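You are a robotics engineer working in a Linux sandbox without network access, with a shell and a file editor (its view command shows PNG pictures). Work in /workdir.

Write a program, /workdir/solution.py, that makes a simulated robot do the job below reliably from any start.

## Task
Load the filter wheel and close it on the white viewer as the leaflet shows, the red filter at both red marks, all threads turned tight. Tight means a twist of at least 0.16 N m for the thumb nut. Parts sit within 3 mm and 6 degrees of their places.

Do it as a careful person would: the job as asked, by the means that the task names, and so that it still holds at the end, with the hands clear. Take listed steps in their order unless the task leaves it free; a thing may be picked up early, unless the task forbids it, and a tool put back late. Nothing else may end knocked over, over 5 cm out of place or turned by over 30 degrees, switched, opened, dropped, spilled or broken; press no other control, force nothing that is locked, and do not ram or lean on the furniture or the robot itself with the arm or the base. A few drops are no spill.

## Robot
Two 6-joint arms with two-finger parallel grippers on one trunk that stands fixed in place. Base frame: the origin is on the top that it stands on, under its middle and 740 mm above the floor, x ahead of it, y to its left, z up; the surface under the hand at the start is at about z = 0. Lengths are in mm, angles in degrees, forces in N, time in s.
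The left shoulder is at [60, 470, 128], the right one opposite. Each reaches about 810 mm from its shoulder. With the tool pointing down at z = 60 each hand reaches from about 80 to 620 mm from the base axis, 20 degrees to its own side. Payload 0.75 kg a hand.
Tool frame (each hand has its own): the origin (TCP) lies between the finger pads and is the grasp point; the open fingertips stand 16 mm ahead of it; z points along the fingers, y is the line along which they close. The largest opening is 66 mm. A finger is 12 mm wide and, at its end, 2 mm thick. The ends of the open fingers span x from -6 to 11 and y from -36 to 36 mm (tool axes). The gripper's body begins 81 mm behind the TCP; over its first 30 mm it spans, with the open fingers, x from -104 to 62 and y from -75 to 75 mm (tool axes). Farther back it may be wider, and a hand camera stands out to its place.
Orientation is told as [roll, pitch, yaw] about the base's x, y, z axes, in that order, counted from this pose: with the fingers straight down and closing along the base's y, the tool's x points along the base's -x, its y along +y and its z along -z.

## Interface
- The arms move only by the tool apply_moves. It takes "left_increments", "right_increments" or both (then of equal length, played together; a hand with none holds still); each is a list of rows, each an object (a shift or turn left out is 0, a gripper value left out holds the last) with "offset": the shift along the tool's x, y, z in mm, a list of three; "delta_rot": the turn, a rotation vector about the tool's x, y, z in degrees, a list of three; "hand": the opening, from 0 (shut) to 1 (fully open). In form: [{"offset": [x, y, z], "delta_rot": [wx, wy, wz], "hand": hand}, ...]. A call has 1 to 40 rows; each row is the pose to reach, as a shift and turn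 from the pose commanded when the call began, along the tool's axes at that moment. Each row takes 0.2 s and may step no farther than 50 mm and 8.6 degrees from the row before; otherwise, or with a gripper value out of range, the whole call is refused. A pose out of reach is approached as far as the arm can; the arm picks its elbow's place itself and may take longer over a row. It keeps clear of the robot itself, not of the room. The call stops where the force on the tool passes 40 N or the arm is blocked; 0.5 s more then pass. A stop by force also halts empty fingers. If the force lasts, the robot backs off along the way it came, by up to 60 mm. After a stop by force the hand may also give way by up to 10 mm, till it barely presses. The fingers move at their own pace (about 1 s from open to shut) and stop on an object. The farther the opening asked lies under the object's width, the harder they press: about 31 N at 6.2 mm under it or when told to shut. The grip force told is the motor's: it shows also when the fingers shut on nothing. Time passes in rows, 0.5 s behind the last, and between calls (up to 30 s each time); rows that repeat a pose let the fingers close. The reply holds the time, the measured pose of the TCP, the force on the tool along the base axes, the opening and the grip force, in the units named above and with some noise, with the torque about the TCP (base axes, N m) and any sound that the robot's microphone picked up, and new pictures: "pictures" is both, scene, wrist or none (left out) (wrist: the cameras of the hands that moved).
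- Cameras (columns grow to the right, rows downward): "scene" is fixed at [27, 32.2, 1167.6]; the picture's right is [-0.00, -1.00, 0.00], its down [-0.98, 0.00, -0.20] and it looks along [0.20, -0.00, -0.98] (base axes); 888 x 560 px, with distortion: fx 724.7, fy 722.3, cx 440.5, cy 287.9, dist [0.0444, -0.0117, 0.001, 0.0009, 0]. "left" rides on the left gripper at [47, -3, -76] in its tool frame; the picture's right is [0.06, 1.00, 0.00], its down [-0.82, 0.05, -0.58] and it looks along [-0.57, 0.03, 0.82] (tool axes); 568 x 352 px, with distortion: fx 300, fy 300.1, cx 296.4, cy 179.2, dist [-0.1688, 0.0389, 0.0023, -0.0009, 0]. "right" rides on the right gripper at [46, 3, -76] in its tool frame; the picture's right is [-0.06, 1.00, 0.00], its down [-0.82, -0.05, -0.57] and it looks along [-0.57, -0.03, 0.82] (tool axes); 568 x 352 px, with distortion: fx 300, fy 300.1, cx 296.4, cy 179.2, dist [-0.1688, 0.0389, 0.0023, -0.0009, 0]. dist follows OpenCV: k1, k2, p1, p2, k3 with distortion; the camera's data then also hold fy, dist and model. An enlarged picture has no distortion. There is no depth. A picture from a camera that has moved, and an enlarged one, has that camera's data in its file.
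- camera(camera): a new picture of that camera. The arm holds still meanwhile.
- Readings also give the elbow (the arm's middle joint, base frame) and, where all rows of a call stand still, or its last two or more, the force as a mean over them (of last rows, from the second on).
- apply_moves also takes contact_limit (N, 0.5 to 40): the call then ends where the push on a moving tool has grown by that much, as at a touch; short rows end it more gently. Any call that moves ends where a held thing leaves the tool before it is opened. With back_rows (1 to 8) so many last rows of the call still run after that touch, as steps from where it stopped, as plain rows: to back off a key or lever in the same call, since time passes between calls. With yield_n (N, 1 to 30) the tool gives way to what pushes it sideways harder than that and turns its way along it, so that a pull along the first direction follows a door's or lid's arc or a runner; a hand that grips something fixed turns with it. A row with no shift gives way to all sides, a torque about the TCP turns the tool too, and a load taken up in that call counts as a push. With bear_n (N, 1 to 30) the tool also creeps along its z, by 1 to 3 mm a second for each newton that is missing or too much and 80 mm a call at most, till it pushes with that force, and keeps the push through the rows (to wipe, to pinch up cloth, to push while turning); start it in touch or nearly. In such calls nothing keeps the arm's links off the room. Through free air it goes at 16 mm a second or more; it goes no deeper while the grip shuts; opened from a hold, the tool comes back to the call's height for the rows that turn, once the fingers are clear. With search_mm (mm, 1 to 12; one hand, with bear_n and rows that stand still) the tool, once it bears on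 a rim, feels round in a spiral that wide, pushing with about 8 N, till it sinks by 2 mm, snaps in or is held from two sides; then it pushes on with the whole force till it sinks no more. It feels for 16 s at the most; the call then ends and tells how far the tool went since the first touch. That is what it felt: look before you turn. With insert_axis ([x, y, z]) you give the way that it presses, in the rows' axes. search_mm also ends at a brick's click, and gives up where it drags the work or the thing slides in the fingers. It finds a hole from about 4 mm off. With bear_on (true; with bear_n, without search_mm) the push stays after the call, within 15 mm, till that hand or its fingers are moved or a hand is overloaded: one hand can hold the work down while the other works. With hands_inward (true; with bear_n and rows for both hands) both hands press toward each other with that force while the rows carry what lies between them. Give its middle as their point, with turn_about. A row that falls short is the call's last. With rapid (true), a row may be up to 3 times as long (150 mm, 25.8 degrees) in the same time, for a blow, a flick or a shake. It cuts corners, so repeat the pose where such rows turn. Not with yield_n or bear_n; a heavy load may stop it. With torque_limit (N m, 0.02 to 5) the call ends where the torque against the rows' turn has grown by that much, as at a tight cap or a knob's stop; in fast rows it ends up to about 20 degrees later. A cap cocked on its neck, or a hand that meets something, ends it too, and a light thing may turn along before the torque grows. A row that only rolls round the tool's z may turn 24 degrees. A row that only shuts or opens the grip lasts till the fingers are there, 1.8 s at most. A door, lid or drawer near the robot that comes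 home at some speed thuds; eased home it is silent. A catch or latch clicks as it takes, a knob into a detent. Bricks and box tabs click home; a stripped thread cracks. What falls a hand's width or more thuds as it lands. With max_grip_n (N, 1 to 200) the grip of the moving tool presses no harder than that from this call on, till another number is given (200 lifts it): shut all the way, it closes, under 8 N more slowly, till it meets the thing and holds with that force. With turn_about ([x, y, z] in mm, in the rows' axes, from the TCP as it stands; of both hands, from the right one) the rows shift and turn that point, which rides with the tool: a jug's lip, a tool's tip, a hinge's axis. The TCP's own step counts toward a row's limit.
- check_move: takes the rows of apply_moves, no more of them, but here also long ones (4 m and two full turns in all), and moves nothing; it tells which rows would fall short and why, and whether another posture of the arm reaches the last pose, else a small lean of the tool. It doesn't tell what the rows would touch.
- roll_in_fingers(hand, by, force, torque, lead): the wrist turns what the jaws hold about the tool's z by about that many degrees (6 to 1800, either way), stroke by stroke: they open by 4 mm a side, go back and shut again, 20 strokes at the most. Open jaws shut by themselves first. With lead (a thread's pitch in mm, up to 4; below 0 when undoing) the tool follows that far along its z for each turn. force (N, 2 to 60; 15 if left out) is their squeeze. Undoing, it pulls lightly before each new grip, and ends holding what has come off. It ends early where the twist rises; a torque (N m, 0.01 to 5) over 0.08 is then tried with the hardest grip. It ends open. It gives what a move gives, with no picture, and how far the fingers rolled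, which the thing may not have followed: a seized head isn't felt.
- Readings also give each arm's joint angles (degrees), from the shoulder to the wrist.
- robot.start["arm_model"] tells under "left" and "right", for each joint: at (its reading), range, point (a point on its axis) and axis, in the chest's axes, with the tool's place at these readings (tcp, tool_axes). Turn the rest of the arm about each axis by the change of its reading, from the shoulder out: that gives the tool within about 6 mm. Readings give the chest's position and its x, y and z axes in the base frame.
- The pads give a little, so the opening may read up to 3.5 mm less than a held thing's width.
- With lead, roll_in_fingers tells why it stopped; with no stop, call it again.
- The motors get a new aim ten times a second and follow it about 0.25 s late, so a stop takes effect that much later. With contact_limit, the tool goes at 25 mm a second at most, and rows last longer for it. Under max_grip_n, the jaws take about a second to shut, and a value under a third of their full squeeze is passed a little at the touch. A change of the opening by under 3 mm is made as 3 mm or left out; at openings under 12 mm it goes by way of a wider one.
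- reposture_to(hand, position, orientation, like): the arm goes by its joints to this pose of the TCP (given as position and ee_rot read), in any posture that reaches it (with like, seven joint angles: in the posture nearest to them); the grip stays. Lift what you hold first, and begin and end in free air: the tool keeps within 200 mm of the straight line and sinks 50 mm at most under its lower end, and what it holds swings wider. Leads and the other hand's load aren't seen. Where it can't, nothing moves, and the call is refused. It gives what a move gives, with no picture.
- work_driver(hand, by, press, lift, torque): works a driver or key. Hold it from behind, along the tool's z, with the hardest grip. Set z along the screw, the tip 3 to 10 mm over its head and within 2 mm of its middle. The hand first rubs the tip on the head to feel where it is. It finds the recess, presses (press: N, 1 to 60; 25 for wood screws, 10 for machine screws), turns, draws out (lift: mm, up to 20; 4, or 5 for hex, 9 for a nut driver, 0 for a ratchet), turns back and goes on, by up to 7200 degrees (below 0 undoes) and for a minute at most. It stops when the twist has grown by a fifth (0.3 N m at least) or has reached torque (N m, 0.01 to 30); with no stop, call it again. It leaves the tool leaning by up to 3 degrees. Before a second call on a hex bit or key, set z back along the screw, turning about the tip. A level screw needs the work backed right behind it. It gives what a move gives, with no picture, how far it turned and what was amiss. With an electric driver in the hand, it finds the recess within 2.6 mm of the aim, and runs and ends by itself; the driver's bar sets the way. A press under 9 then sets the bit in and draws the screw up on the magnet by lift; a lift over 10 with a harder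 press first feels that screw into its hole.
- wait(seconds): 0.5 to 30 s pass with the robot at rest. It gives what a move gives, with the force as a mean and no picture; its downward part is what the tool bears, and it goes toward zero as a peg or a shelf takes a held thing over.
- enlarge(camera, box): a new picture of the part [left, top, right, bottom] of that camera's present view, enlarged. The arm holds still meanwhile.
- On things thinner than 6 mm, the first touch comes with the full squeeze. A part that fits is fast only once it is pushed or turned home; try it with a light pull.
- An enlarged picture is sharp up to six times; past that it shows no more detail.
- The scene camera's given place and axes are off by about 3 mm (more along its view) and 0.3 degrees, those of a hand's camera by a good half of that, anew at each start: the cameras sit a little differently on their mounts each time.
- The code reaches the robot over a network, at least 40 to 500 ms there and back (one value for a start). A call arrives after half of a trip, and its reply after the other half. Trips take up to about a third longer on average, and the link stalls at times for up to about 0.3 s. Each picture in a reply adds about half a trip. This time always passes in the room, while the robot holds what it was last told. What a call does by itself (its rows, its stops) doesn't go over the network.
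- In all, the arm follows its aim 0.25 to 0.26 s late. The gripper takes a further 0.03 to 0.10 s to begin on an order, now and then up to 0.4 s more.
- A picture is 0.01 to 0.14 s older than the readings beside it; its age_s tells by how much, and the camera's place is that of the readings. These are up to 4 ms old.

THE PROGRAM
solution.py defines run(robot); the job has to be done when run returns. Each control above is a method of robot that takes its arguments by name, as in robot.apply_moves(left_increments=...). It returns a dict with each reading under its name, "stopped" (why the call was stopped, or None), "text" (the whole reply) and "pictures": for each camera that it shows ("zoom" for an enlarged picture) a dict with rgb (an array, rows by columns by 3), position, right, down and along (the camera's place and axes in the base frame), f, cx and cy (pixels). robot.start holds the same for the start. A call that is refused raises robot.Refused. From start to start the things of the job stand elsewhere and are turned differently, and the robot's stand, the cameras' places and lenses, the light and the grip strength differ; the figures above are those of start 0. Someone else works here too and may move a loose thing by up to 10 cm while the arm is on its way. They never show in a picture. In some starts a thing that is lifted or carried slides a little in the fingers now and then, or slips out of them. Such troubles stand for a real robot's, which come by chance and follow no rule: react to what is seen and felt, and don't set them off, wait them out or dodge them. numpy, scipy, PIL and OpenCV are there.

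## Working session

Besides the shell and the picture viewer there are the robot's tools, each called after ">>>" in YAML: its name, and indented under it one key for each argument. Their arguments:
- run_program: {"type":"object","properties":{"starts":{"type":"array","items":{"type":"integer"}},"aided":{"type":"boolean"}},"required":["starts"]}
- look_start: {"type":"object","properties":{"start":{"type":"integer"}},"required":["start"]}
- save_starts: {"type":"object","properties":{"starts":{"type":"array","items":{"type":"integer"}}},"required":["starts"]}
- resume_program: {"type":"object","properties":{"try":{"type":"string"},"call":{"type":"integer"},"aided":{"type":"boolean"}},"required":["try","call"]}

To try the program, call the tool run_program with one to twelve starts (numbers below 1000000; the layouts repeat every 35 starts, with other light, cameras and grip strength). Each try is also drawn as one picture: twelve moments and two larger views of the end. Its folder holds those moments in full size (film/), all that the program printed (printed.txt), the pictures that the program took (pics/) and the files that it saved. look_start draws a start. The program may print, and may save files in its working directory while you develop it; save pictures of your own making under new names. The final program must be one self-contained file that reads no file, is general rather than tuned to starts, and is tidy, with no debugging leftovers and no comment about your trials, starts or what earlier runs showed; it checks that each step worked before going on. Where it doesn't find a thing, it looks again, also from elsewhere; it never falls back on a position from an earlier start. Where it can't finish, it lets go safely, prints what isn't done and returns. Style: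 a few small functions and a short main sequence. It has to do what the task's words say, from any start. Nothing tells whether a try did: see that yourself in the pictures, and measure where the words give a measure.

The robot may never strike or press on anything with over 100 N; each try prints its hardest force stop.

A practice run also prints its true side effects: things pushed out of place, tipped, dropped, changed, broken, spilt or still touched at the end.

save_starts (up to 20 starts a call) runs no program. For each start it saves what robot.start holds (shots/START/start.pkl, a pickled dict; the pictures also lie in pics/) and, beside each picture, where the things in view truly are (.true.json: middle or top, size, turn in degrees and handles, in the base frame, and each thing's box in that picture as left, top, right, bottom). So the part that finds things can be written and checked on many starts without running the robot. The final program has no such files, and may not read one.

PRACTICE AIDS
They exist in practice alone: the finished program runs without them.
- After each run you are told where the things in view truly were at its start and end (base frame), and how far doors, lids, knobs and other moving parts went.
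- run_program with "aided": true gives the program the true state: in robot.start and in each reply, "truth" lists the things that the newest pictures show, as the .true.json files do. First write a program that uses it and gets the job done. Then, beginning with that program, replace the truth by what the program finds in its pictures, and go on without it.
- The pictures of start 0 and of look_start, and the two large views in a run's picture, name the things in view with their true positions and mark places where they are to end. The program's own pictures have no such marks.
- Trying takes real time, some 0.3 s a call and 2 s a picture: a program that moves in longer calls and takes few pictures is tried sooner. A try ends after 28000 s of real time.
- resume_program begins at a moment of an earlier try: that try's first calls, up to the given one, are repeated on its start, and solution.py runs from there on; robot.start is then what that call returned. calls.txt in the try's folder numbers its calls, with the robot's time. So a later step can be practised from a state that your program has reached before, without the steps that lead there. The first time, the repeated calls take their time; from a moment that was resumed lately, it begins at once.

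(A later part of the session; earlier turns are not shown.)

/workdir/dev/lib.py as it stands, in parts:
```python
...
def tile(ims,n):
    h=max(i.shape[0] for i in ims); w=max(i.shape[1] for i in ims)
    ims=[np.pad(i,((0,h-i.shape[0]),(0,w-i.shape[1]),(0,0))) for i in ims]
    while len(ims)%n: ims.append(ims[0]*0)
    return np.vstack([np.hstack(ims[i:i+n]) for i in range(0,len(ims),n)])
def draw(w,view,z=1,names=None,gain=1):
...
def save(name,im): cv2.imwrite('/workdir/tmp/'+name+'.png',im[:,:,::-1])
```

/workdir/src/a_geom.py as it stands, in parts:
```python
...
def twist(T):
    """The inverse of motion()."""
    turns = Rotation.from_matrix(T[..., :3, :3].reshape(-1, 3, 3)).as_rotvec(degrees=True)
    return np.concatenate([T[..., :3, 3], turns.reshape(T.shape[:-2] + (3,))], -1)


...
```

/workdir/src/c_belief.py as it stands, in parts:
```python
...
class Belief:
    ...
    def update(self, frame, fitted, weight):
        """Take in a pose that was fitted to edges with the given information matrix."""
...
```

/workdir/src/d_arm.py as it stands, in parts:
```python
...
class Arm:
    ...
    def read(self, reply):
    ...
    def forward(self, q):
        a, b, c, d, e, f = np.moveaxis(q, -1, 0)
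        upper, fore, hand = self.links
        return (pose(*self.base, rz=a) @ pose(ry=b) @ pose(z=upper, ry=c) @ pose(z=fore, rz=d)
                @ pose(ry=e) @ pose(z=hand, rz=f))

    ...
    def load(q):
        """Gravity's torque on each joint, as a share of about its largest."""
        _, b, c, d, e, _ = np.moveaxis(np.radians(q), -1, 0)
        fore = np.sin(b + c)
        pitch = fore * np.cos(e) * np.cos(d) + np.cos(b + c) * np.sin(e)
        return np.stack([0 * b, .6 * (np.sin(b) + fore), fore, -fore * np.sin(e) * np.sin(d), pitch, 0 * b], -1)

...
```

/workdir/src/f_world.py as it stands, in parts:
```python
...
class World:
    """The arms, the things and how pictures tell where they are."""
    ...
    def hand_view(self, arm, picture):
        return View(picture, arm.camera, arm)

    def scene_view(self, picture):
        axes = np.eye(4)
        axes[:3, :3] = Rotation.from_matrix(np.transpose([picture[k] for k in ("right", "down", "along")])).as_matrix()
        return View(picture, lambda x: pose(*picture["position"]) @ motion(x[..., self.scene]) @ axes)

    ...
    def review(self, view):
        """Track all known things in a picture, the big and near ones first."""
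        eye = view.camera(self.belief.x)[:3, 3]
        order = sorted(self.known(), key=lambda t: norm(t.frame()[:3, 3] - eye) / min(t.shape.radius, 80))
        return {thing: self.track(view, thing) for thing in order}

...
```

>>> run_program:
  starts: [0]

```text
start 0: the program ran to its end; ended at 191 s after 155 calls; force stops 0; side effects: none; picture: runs/013_start0/film.png
truly, at the start (base frame, mm): filter viewer middle [326.0, 8.0, 44.0], turned -80.0 degrees; filter wheel middle [310.0, 292.0, 15.0], turned -167.0 degrees; red filter middle [190.0, -374.0, 8.0], turned 99.0 degrees; yellow filter middle [199.0, 488.0, 8.0], turned 144.0 degrees; blue filter middle [492.0, 466.0, 8.0], turned 153.0 degrees; orange filter middle [283.0, -437.0, 8.0], turned 3.0 degrees; green filter middle [241.0, -189.0, 8.0], turned -147.0 degrees; purple filter middle [69.0, -227.0, 8.0], turned 26.0 degrees; wheel cover middle [400.0, -239.0, 8.0], turned -68.0 degrees; thumb nut middle [472.0, 99.0, 9.0], turned 164.0 degrees; leaflet middle [614.0, 50.0, 133.0], turned -90.0 degrees
truly, at the end (base frame, mm): filter viewer middle [326.0, 8.0, 44.0], turned -80.0 degrees; filter wheel middle [310.0, 292.0, 15.0], turned -167.0 degrees; red filter middle [190.0, -374.0, 8.0], turned 99.0 degrees; yellow filter middle [199.0, 488.0, 8.0], turned 144.0 degrees; blue filter middle [492.0, 466.0, 8.0], turned 153.0 degrees; orange filter middle [283.0, -437.0, 8.0], turned 3.0 degrees; green filter middle [241.0, -189.0, 8.0], turned -147.0 degrees; purple filter middle [69.0, -227.0, 8.0], turned 26.0 degrees; wheel cover middle [400.0, -239.0, 8.0], turned -68.0 degrees; thumb nut middle [472.0, 99.0, 9.0], turned 164.0 degrees; leaflet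 middle [614.0, 50.0, 133.0], turned -90.0 degrees
```

```bash
cd /workdir; cat > dev/an8.py <<'E'
exec(open('/workdir/dev/lib.py').read())
import itertools
O,_=pickle.load(open(sys.argv[1],'rb')); a=World(pickle.load(open('shots/0/start.pkl','rb'))).arms[0]
for (j,s,k),g in itertools.groupby(O,lambda o:o[:3]):
    g=list(g); D=np.array([o[4]-o[3] for o in g]); lag=np.array([o[5]-o[4] for o in g])
    tau=[]
    for o in g:
        T=a.forward(o[4]+np.eye(7,6,-1)*.01); Jp=(T[1:,:3,3]-T[0,:3,3])/np.radians(.01)/1000; Jr=np.radians(twist(T[1:]@inv(T[0]))[:,3:])/np.radians(.01)
        tau.append(Jp@o[6]+Jr@o[7])
    tau=np.array(tau)
    print(j,s,k,'step',D[:,j],'others sd',D.std(0)); print('    lag',lag[:,j]); print('    tau',tau[:,j])
E
python3 dev/an8.py runs/013_start0/probe.pkl
```

```text
0 0 1 step [-0.01  0.   -0.01  0.   -0.01  0.04  0.    0.   -0.01  0.  ] others sd [0.02 0.03 0.06 0.   0.07 0.02]
    lag [-0.09 -0.09 -0.08 -0.08 -0.07 -0.12 -0.12 -0.12 -0.11 -0.11]
    tau [ 0.3   0.02 -0.17  0.11  0.17 -0.65 -0.08 -0.34  0.01  0.  ]
4 0.2 1 step [-0.11  0.05  0.1   0.02  0.22  0.58  0.02  0.56  0.02  0.  ] others sd [0.01 0.02 0.06 0.   0.23 0.01]
    lag [0.36 0.51 0.61 0.79 0.77 0.39 0.58 0.22 0.4  0.6 ]
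    tau [-0.29  0.29 -0.17 -0.52  0.21  0.89 -0.35  1.3   0.99 -0.16]
4 -0.2 1 step [-0.05 -0.02  0.05 -0.21 -0.28 -0.02 -0.42 -0.32 -0.02 -0.39] others sd [0.02 0.02 0.05 0.03 0.17 0.05]
    lag [ 0.45  0.27  0.02  0.04  0.12 -0.06  0.16  0.28  0.1   0.29]
    tau [-0.15  0.63  1.55  0.95 -0.12  1.09  0.1  -0.05  0.47  0.19]
3 0.2 1 step [-0.11  0.42  0.    0.31  0.28 -0.    0.42  0.    0.42 -0.  ] others sd [0.02 0.03 0.06 0.2  0.12 0.07]
    lag [0.25 0.03 0.23 0.13 0.04 0.24 0.03 0.23 0.01 0.21]
    tau [-0.2   0.04 -0.08 -0.13  0.09  0.05 -0.06  0.05 -0.03 -0.14]
3 -0.2 1 step [ 0.    0.    0.01 -0.51  0.   -0.52 -0.11  0.   -0.41 -0.12] others sd [0.03 0.02 0.04 0.21 0.06 0.05]
    lag [ 0.01 -0.19 -0.4  -0.09 -0.29  0.04 -0.05 -0.25 -0.04 -0.12]
    tau [-0.   -0.07  0.06 -0.06 -0.06  0.07 -0.01 -0.03 -0.04  0.04]
0 0.1 1 step [0.   0.04 0.03 0.05 0.12 0.22 0.11 0.12 0.01 0.2 ] others sd [0.07 0.03 0.13 0.02 0.18 0.1 ]
    lag [0.02 0.08 0.15 0.21 0.19 0.07 0.05 0.03 0.12 0.02]
    tau [-0.22 -0.03 -0.34 -0.13  0.31 -0.3  -0.01 -0.13  0.   -0.03]
0 -0.1 1 step [ 0.02  0.   -0.07 -0.18 -0.02 -0.08 -0.06 -0.2  -0.   -0.1 ] others sd [0.07 0.04 0.08 0.03 0.04 0.08]
    lag [-0.1  -0.2  -0.23 -0.15 -0.23 -0.25 -0.28 -0.18 -0.28 -0.28]
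    tau [-0.06 -0.18 -0.23  0.07 -0.04 -0.12  0.33 -0.39  0.2   0.19]
1 0.25 1 step [-0.03  0.08  0.18  0.33  0.06  0.19  0.51  0.09  0.26  0.34] others sd [0.05 0.15 0.1  0.02 0.1  0.11]
    lag [-0.31 -0.14 -0.08 -0.15  0.03  0.09 -0.17 -0.01 -0.02 -0.11]
    tau [ 1.18  0.74  0.06  0.37 -0.74 -0.74 -0.03  0.05 -0.31  0.18]
1 -0.25 1 step [-0.02  0.03  0.09 -0.02 -0.08  0.07 -0.1  -0.1  -0.34 -0.21 -0.43 -0.02 -0.31 -0.26] others sd [0.04 0.16 0.16 0.14 0.2  0.07]
    lag [-0.34 -0.62 -0.96 -1.19 -1.36 -1.68 -1.83 -1.98 -1.88 -1.92 -1.74 -1.97 -1.91 -1.9 ]
    tau [ 0.66 -0.4   0.81 -0.58  1.55 -0.07  0.5   0.95  0.33  1.14  0.76  1.03  1.24  0.56]
2 0.25 1 step [-0.02  0.64  0.14  0.15  0.21  0.4   0.    0.05  0.32  0.18  0.74  0.1 ] others sd [0.02 0.05 0.23 0.06 0.17 0.04]
    lag [-0.51 -0.9  -0.8  -0.7  -0.66 -0.81 -0.56 -0.36 -0.44 -0.37 -0.86 -0.71]
    tau [-1.86 -2.72 -0.72 -1.39 -2.43 -1.55 -1.9  -1.66 -1.33 -1.77 -2.24 -0.98]
2 -0.25 1 step [-0.04  0.   -0.18 -0.29 -0.19 -0.53 -0.05 -0.01 -0.93 -0.26 -0.23 -0.02] others sd [0.02 0.04 0.26 0.13 0.11 0.06]
    lag [-0.92 -1.17 -1.24 -1.2  -1.26 -0.98 -1.18 -1.42 -0.73 -0.72 -0.74 -0.97]
    tau [-0.27  0.73  1.16  0.92  0.95  1.13  0.08  0.57 -1.23  1.77  1.77  1.34]
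4 0.2 4 step [ 0.15  0.12  0.06  0.08  0.13  0.12  0.13  0.77  0.05 -0.05] others sd [0.02 0.06 0.17 0.04 0.21 0.03]
    lag [0.39 0.47 0.61 0.73 0.79 0.88 0.94 0.38 0.53 0.77]
    tau [ 0.06  0.34 -0.32 -0.51 -0.85 -0.22  0.13  0.8  -0.87 -0.68]
4 -0.2 4 step [ 0.    0.21 -0.37 -0.25 -0.03  0.   -0.61  0.03 -0.26  0.04] others sd [0.02 0.03 0.12 0.08 0.23 0.06]
    lag [0.57 0.16 0.33 0.38 0.22 0.02 0.43 0.2  0.25 0.01]
    tau [ 0.01  0.8   0.78 -0.89 -0.53  0.33 -0.29  0.86  0.37  1.15]
1 0.25 4 step [ 0.04  0.01 -0.01  0.23  0.03  0.06  0.27  0.62  0.06  0.43  0.18  0.14  0.15  0.4 ] others sd [0.03 0.18 0.12 0.03 0.19 0.04]
    lag [-0.76 -0.52 -0.26 -0.24 -0.02  0.17  0.15 -0.22 -0.04 -0.22 -0.15 -0.04  0.06 -0.09]
    tau [-1.19  0.   -1.03  0.08 -0.99 -0.83 -0.31  0.45  0.41 -0.47 -0.24  0.35 -0.64 -1.28]
```

```bash
cd /workdir; cat >> dev/lib.py <<'E'
_START=None
def snap(run,n):
    global _START
    p,side,st=pickle.load(open(f'/workdir/runs/{run}/v{n:03d}.pkl','rb')); p['rgb']=cv2.imdecode(p['rgb'],1)
    if _START is None: _START=pickle.load(open('/workdir/shots/0/start.pkl','rb'))
    w=World(_START); w.belief.x,w.belief.P=st['x'],st['P']; A={a.side:a for a in w.arms}
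    for a,(q,wd,sl,op) in zip(w.arms,st['arms']): a.q,a.width,a.slack,a.opening=q,wd,sl,op
    for k,(par,pl,attrs) in st['things'].items(): t=w.things[k]; t.parent=None if par is None else A.get(par) or w.things[par]; t.place=pl; vars(t).update(attrs)
    return w,(w.hand_view(A[side],p) if side else w.scene_view(p))
E
cat > dev/sv.py <<'E'
exec(open('/workdir/dev/lib.py').read())
# usage: sv.py zoom cols run:n[:x0,y0,x1,y1] ...
z=float(sys.argv[1]); ims=[]
for a in sys.argv[3:]:
    a=a.split(':'); w,v=snap(a[0],int(a[1])); r=w.review(v); im=draw(w,v,z,gain=1.3)
    x0,y0,x1,y1=[int(float(t)*z) for t in (a[2].split(',') if len(a)>2 else (100,30,560,400))]
    ims.append(im[y0:y1,x0:x1])
save('a',tile(ims,int(sys.argv[2])))
E
python3 dev/sv.py 1.7 2 010_start0:27 010_start0:23 010_start0:9 010_start14:42; grep -h " < [0-9-]" runs/010_start3/log.txt runs/010_start0/log.txt  runs/010_start14/log.txt
```

```text
72 c39    < -0.5 [-1.4 -2.5 -0.5 -0.2  0.5  0.1]
108 c65    < 7.7 [ 1.7  0.4  7.7 -0.  -0.6  0.1]
118 c75    < 13.2 [ 2.   0.  13.2  0.2 -0.9  0.2]
138 c94    < 7.4 [ 1.9  1.2  7.4  0.3 -0.4 -0.3]
159 c113    < -0.5 [-0.6 -0.1 -0.5 -0.1  0.6 -0.1]
210 c153    < -0.2 [ 1.9 -1.6 -0.2 -0.1 -0.  -0. ]
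73 c45    < 0.7 [ 0.8 -0.2  0.7 -0.1  0.3 -0. ]
122 c81    < 0.6 [0.1 0.7 0.6 0.3 0.2 0.1]
166 c110    < 14.1 [-0.3 -3.2 14.1 -1.4  0.4 -0.1]
175 c119    < 4.9 [-1.4 -1.   4.9 -0.4  0.4  0.1]
184 c127    < 4.4 [-1.  -1.2  4.4 -0.5  0.  -0. ]
210 c152    < 12.9 [-1.4 -1.7 12.9 -0.9  0.8  0.1]
122 c79    < 30.2 [ 0.7 -1.2 30.2 -0.5 -0.4  0.1]
133 c92    < 37.3 [ 3.2 -2.8 37.3 -0.6 -0.6 -0.1]
142 c103    < 37.2 [ 2.  -1.5 37.2 -0.6 -0.5 -0. ]
148 c110    < 39.8 [-0.3  0.6 39.8 -0.1 -0.  -0.1]
```

View /workdir/tmp/a.png

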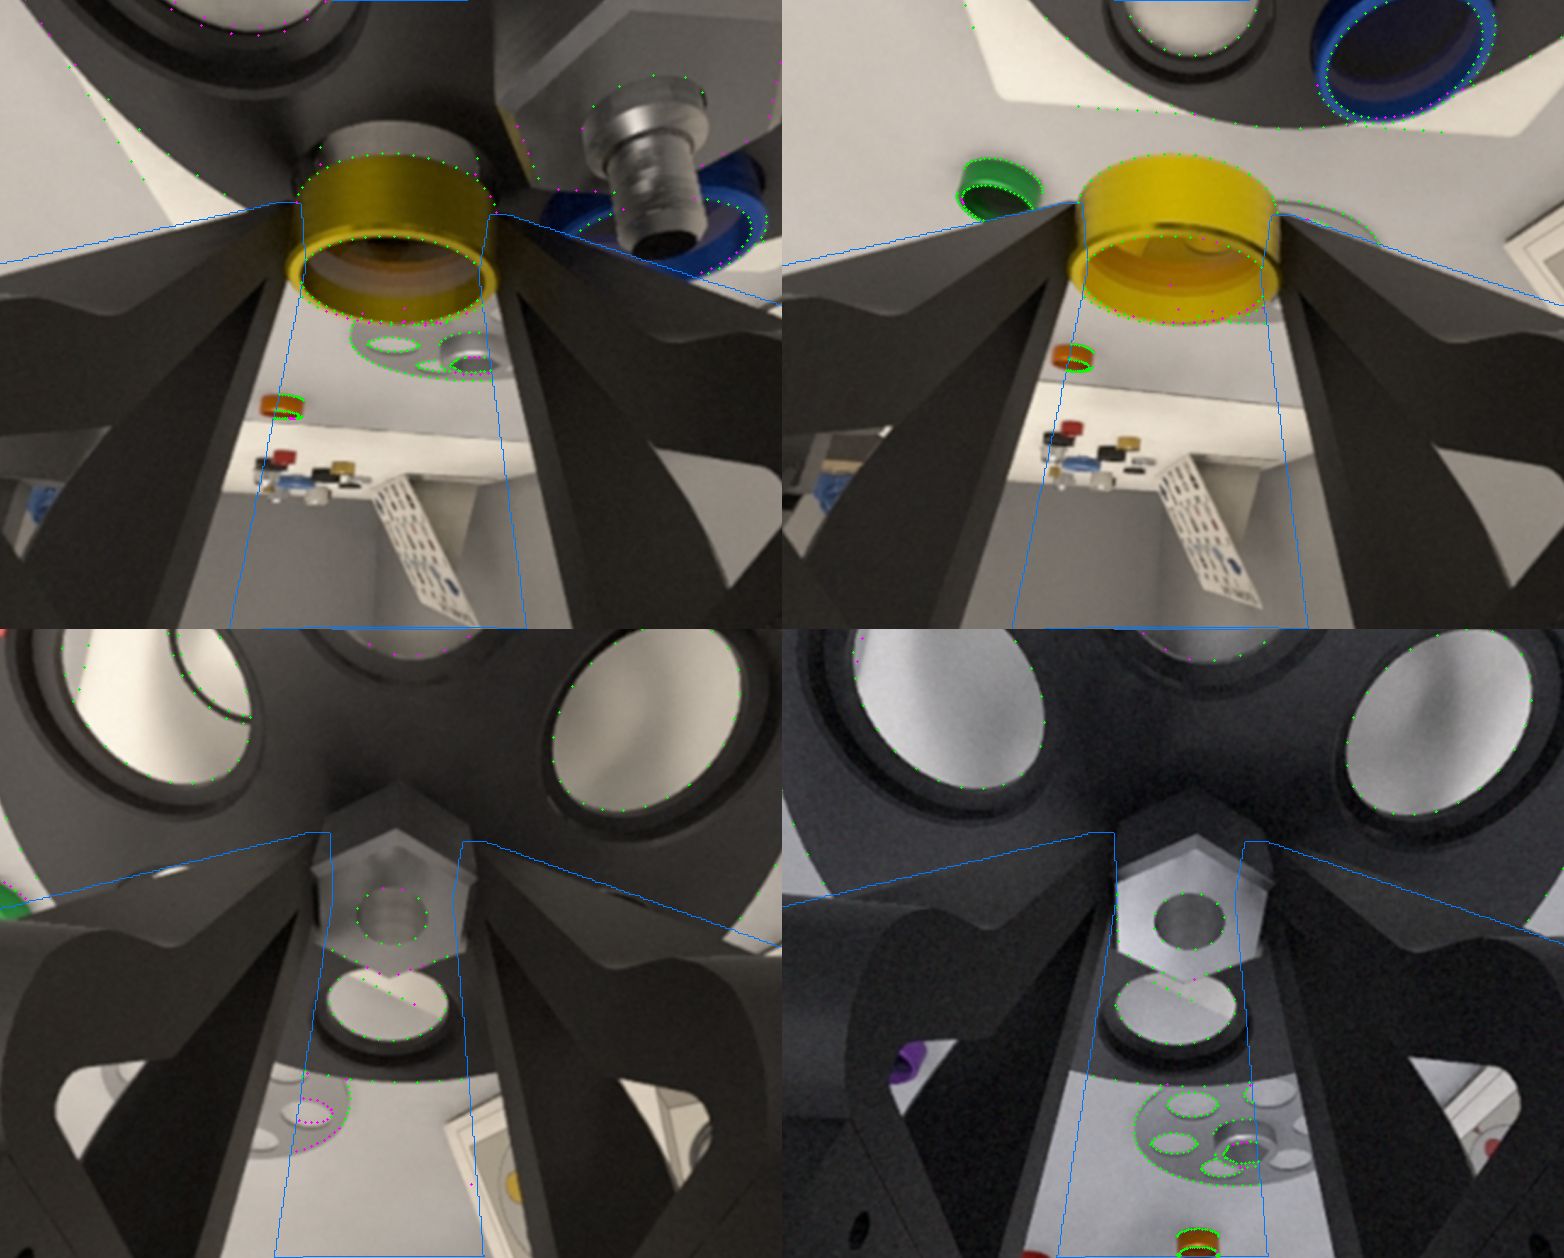

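```bash
cd /workdir && cat build.sh && wc -l src/* && cat src/a_geom.py src/b_shapes.py src/c_belief.py
```

```text
#!/bin/bash
cd /workdir
if [ "$1" = final ]; then cat src/[a-y]_*.py > solution.py; else cat src/[a-z]_*.py > solution.py; fi
python3 -m py_compile solution.py && wc -l solution.py
   64 src/a_geom.py
  109 src/b_shapes.py
   65 src/c_belief.py
  114 src/d_arm.py
  155 src/e_view.py
  100 src/f_world.py
   93 src/g_plan.py
  115 src/h_job.py
  153 src/i_steps.py
   78 src/z_debug.py
 1046 total
"""Load the filter wheel on the white viewer and close it, as the leaflet shows.

Models of the parts are fitted to the edges in the pictures. A Kalman filter
keeps the parts' poses together with the errors of the arms and cameras, and
the arms are steered by it. Lengths are in mm, angles in degrees.
"""
from dataclasses import dataclass
from typing import Callable

import cv2
import numpy as np
from numpy.linalg import inv, norm
from scipy.ndimage import gaussian_filter1d
from scipy.spatial.transform import Rotation


class Trouble(Exception):
    """A step did not work."""


# ------------------------------------------------------------- rigid motions

def motion(d):
    """4 x 4 poses from shifts and rotation vectors, given as (..., 6)."""
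    d = np.array(d, float)
    T = np.zeros(d.shape[:-1] + (4, 4))
    turns = Rotation.from_rotvec(d[..., 3:].reshape(-1, 3), degrees=True)
    T[..., :3, :3] = turns.as_matrix().reshape(d.shape[:-1] + (3, 3))
    T[..., :3, 3] = d[..., :3]
    T[..., 3, 3] = 1
    return T


def pose(x=0, y=0, z=0, rx=0, ry=0, rz=0):
    return motion(np.stack(np.broadcast_arrays(x, y, z, rx, ry, rz), -1))


def twist(T):
    """The inverse of motion()."""
    turns = Rotation.from_matrix(T[..., :3, :3].reshape(-1, 3, 3)).as_rotvec(degrees=True)
    return np.concatenate([T[..., :3, 3], turns.reshape(T.shape[:-2] + (3,))], -1)


def rotate(T, X):
    return X @ np.swapaxes(T[..., :3, :3], -1, -2)


def apply(T, X):
    return rotate(T, X) + T[..., None, :3, 3]


def radial(X):
    return np.hypot(X[..., 0], X[..., 1])


def heading(T):
    return np.degrees(np.arctan2(T[..., 1, 0], T[..., 0, 0]))


def wrap(angle, period=360):
    return (angle + period / 2) % period - period / 2


DOWN = pose(ry=180)


# ----------------------------------------------------------------- the parts
# An edge sample is: point, tangent, contrast (1: brighter outside, -1: darker
# outside, 0: either) and the side from which it shows (NEAR, FAR or 0: any).

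NEAR, FAR = 1, -1
SIX = pose(rz=np.arange(6) * 60)[:, :2, 0]
HUES = dict(red=0, orange=25, yellow=51, green=130, blue=222, purple=277)


def circle(r, z, sign, side=0, at=(0, 0), n=48):
    a = (np.arange(n) + .5) * 2 * np.pi / n
    c, s = np.cos(a), np.sin(a)
    return np.stack(np.broadcast_arrays(at[0] + r * c, at[1] + r * s, z, -s, c, 0, sign, side), 1)


def polygon(corners, z, sign, side=0, n=5):
    P = np.c_[corners, np.broadcast_to(z, len(corners))]
    return np.array([[*a + (b - a) * t, *(b - a) / norm(b - a), sign, side]
                     for a, b in zip(P, np.roll(P, -1, 0)) for t in np.linspace(.15, .85, n)])


def square(half, z, sign, side):
    return polygon(half * np.array([[1, 1], [-1, 1], [-1, -1], [1, -1]]), z, sign, side, 20)


def hexagon(across, z, sign, side=0):
    return polygon(SIX * across / 3 ** .5, z, sign, side)


def holes(r, z, sign, side=0):
    return np.vstack([circle(r, z, sign, side, 52 * c, 24) for c in SIX])


def sixfold(X):
    """Distance from the nearest hole's axis, and across the hub's flats from its middle."""
    a, r = wrap(np.arctan2(X[..., 1], X[..., 0]), np.pi / 3), radial(X)
    return np.hypot(r * np.cos(a) - 52, r * np.sin(a)), r * np.cos(abs(a) - np.pi / 6)


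def viewer_solid(X):
    box = abs(X[..., :2]).max(-1) < np.minimum(87.5, 125 - X[..., 2])
    post = radial(X) < np.select([X[..., 2] < 42, X[..., 2] < 75], [16, 6], 3)
    return box & (X[..., 2] < 40) | post


def wheel_solid(X):
    (hole, hub), z = sixfold(X), X[..., 2]
    return (z < 9) & (radial(X) < 78) & (hole > np.where(z < 3, 17, 20.3)) | (hub < np.minimum(14, 42.5 - z))


def cover_solid(X):
    hole, hub = sixfold(X)
    return (radial(X) < np.where(X[..., 2] < 3, 78, 21.5)) & (hole > 17) & (hub > 14.4)


def filter_solid(X):
    return (radial(X) < 19.6) & ((radial(X) > 17.8) | (X[..., 2] < 5))


def nut_solid(X):
    return radial(X) < np.where(X[..., 2] < 3, 19, np.minimum(14.8, 31 - X[..., 2]))


def leaflet_solid(X):
    return (abs(X[..., 1]) < 210) & (X[..., 0] > .51 * X[..., 2] + 2)


@dataclass
class Shape:
    key: np.ndarray      # edges that are found without knowing how the part is turned
    more: np.ndarray     # its other edges
    solid: Callable
    blocks: tuple        # what a hand keeps clear of: half side, radius round it, top
    radius: float
    period: float = 0    # turn after which it looks the same; 0 if the turn needn't be sought
    faint: float = .1    # least contrast of an edge
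    pivot: float = 0     # x of the key's middle
    hue: float = None
    dark: bool = False

    @property
    def top(self):
        return self.blocks[-1][2]


VIEWER = Shape(
    np.vstack([circle(19, 40.9, 1, at=(52, 0), n=24), circle(16.6, 40.9, -1, at=(52, 0), n=24)]),
    np.vstack([square(87.4, 38.6, -1, FAR), square(88, 1.5, 0, NEAR), circle(16, 42.6, 0, FAR),
               circle(16, 40.5, 1, NEAR), polygon([[79.2, 0], [86.2, -5.2], [86.2, 5.2]], 40.9, 1, n=3)]),
    viewer_solid, ((88, 0, 41), (0, 6, 88)), 124, period=360, faint=.03, pivot=52)
WHEEL = Shape(
    np.vstack([circle(78, 9, 1, FAR, n=72), circle(78, 0, 1, NEAR, n=72)]),
    np.vstack([holes(17, 0, -1, FAR), holes(17, 3, -1, NEAR), hexagon(25, 30, -1, FAR), circle(6.2, 30, 1, n=12)]),
    wheel_solid, ((0, 78, 9), (0, 16.2, 30)), 78, period=60, faint=.05, dark=True)
COVER = Shape(
    np.vstack([circle(78, 3, 0, FAR, n=72), circle(78, 0, 0, NEAR, n=72), circle(22, 3, 1, NEAR, n=24)]),
    np.vstack([holes(17, 0, 0, FAR), holes(17, 3, 0, NEAR), hexagon(28.7, 16, 0), circle(21.5, 15.6, 0, FAR, n=24)]),
    cover_solid, ((0, 78, 3), (0, 22, 16)), 78, period=60, faint=.015)
NUT = Shape(
    np.vstack([circle(19, 0, 1, NEAR), circle(14.7, 17, 1, FAR)]),
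    np.vstack([circle(19, 3, 1, FAR), circle(4.3, 18, 1, n=12)]),
    nut_solid, ((0, 19, 3), (0, 15, 18)), 19, faint=.08, dark=True)
LEAFLET = Shape(
    polygon([[0, 210], [0, -210], [135, -210], [135, 210]], [0, 0, 265, 265], -1, n=12),
    np.empty((0, 8)), leaflet_solid, ((0, -999, 265),), 300, faint=.03)
FILTERS = {colour: Shape(np.vstack([circle(20, 14.5, 0, FAR), circle(20, .5, 0, NEAR)]), circle(17.5, 15, 1),
                         filter_solid, ((0, 20, 15),), 20, faint=.06, hue=hue) for colour, hue in HUES.items()}


# ------------------------------------------------------------ what is known

class Belief:
    """Kalman filter whose state is made of blocks of six errors each."""

    def __init__(self):
        self.x, self.P = np.zeros(0), np.zeros((0, 0))

    def block(self, sigma):
        self.x, self.P = np.pad(self.x, (0, 6)), np.pad(self.P, (0, 6))
        block = slice(len(self.x) - 6, len(self.x))
        self.fade(block, 0, sigma)
        return block

    def fade(self, block, keep, sigma):
        """Keep a share of a block's errors and add fresh uncertainty."""
        self.x[block] *= keep
        self.P[block] *= keep
        self.P[:, block] *= keep
        self.P[block, block] += np.diag(np.square(sigma))

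    def predict(self, frame):
        """The pose that frame(state) gives, its Jacobian and its covariance."""
        T = frame(self.x + np.eye(len(self.x) + 1, len(self.x), -1) * 1e-3)
        J = twist(inv(T[0]) @ T[1:]).T * 1e3
        return T[0], J, J @ self.P @ J.T + 1e-6 * np.eye(6)

    def update(self, frame, fitted, weight):
        """Take in a pose that was fitted to edges with the given information matrix."""
        T, J, C = self.predict(frame)
        loose = C + FIT_NOISE
        goal = T @ motion(C @ inv(loose) @ twist(inv(T) @ fitted))
        for _ in range(3):
            self.x = self.x + self.P @ J.T @ inv(C) @ twist(inv(frame(self.x)) @ goal)
        P = self.P - self.P @ J.T @ weight @ inv(np.eye(6) + loose @ weight) @ J @ self.P
        self.P = (P + P.T) / 2


FIT_NOISE = np.diag(np.square([.15, .15, .25, .25, .25, .15]))
ANYWHERE = (40, 40, .3, .1, .1, 10)


class Thing:
    """A part: on the table, in a hand or on another part."""

    def __init__(self, belief, name, shape):
        self.belief, self.name, self.shape = belief, name, shape
        self.edges = np.vstack([shape.key, shape.more])
        self.errors = belief.block(ANYWHERE)
        self.parent = self.place = None

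    def put(self, parent, place, sigma):
        self.parent, self.place = parent, place
        self.belief.fade(self.errors, 0, sigma)

    def local(self, x=None):
        return self.place @ motion((self.belief.x if x is None else x)[..., self.errors])

    def frame(self, x=None):
        return self.parent.frame(x) @ self.local(x) if self.parent else self.local(x)

    def held(self):
        return isinstance(self.parent, Arm)
```

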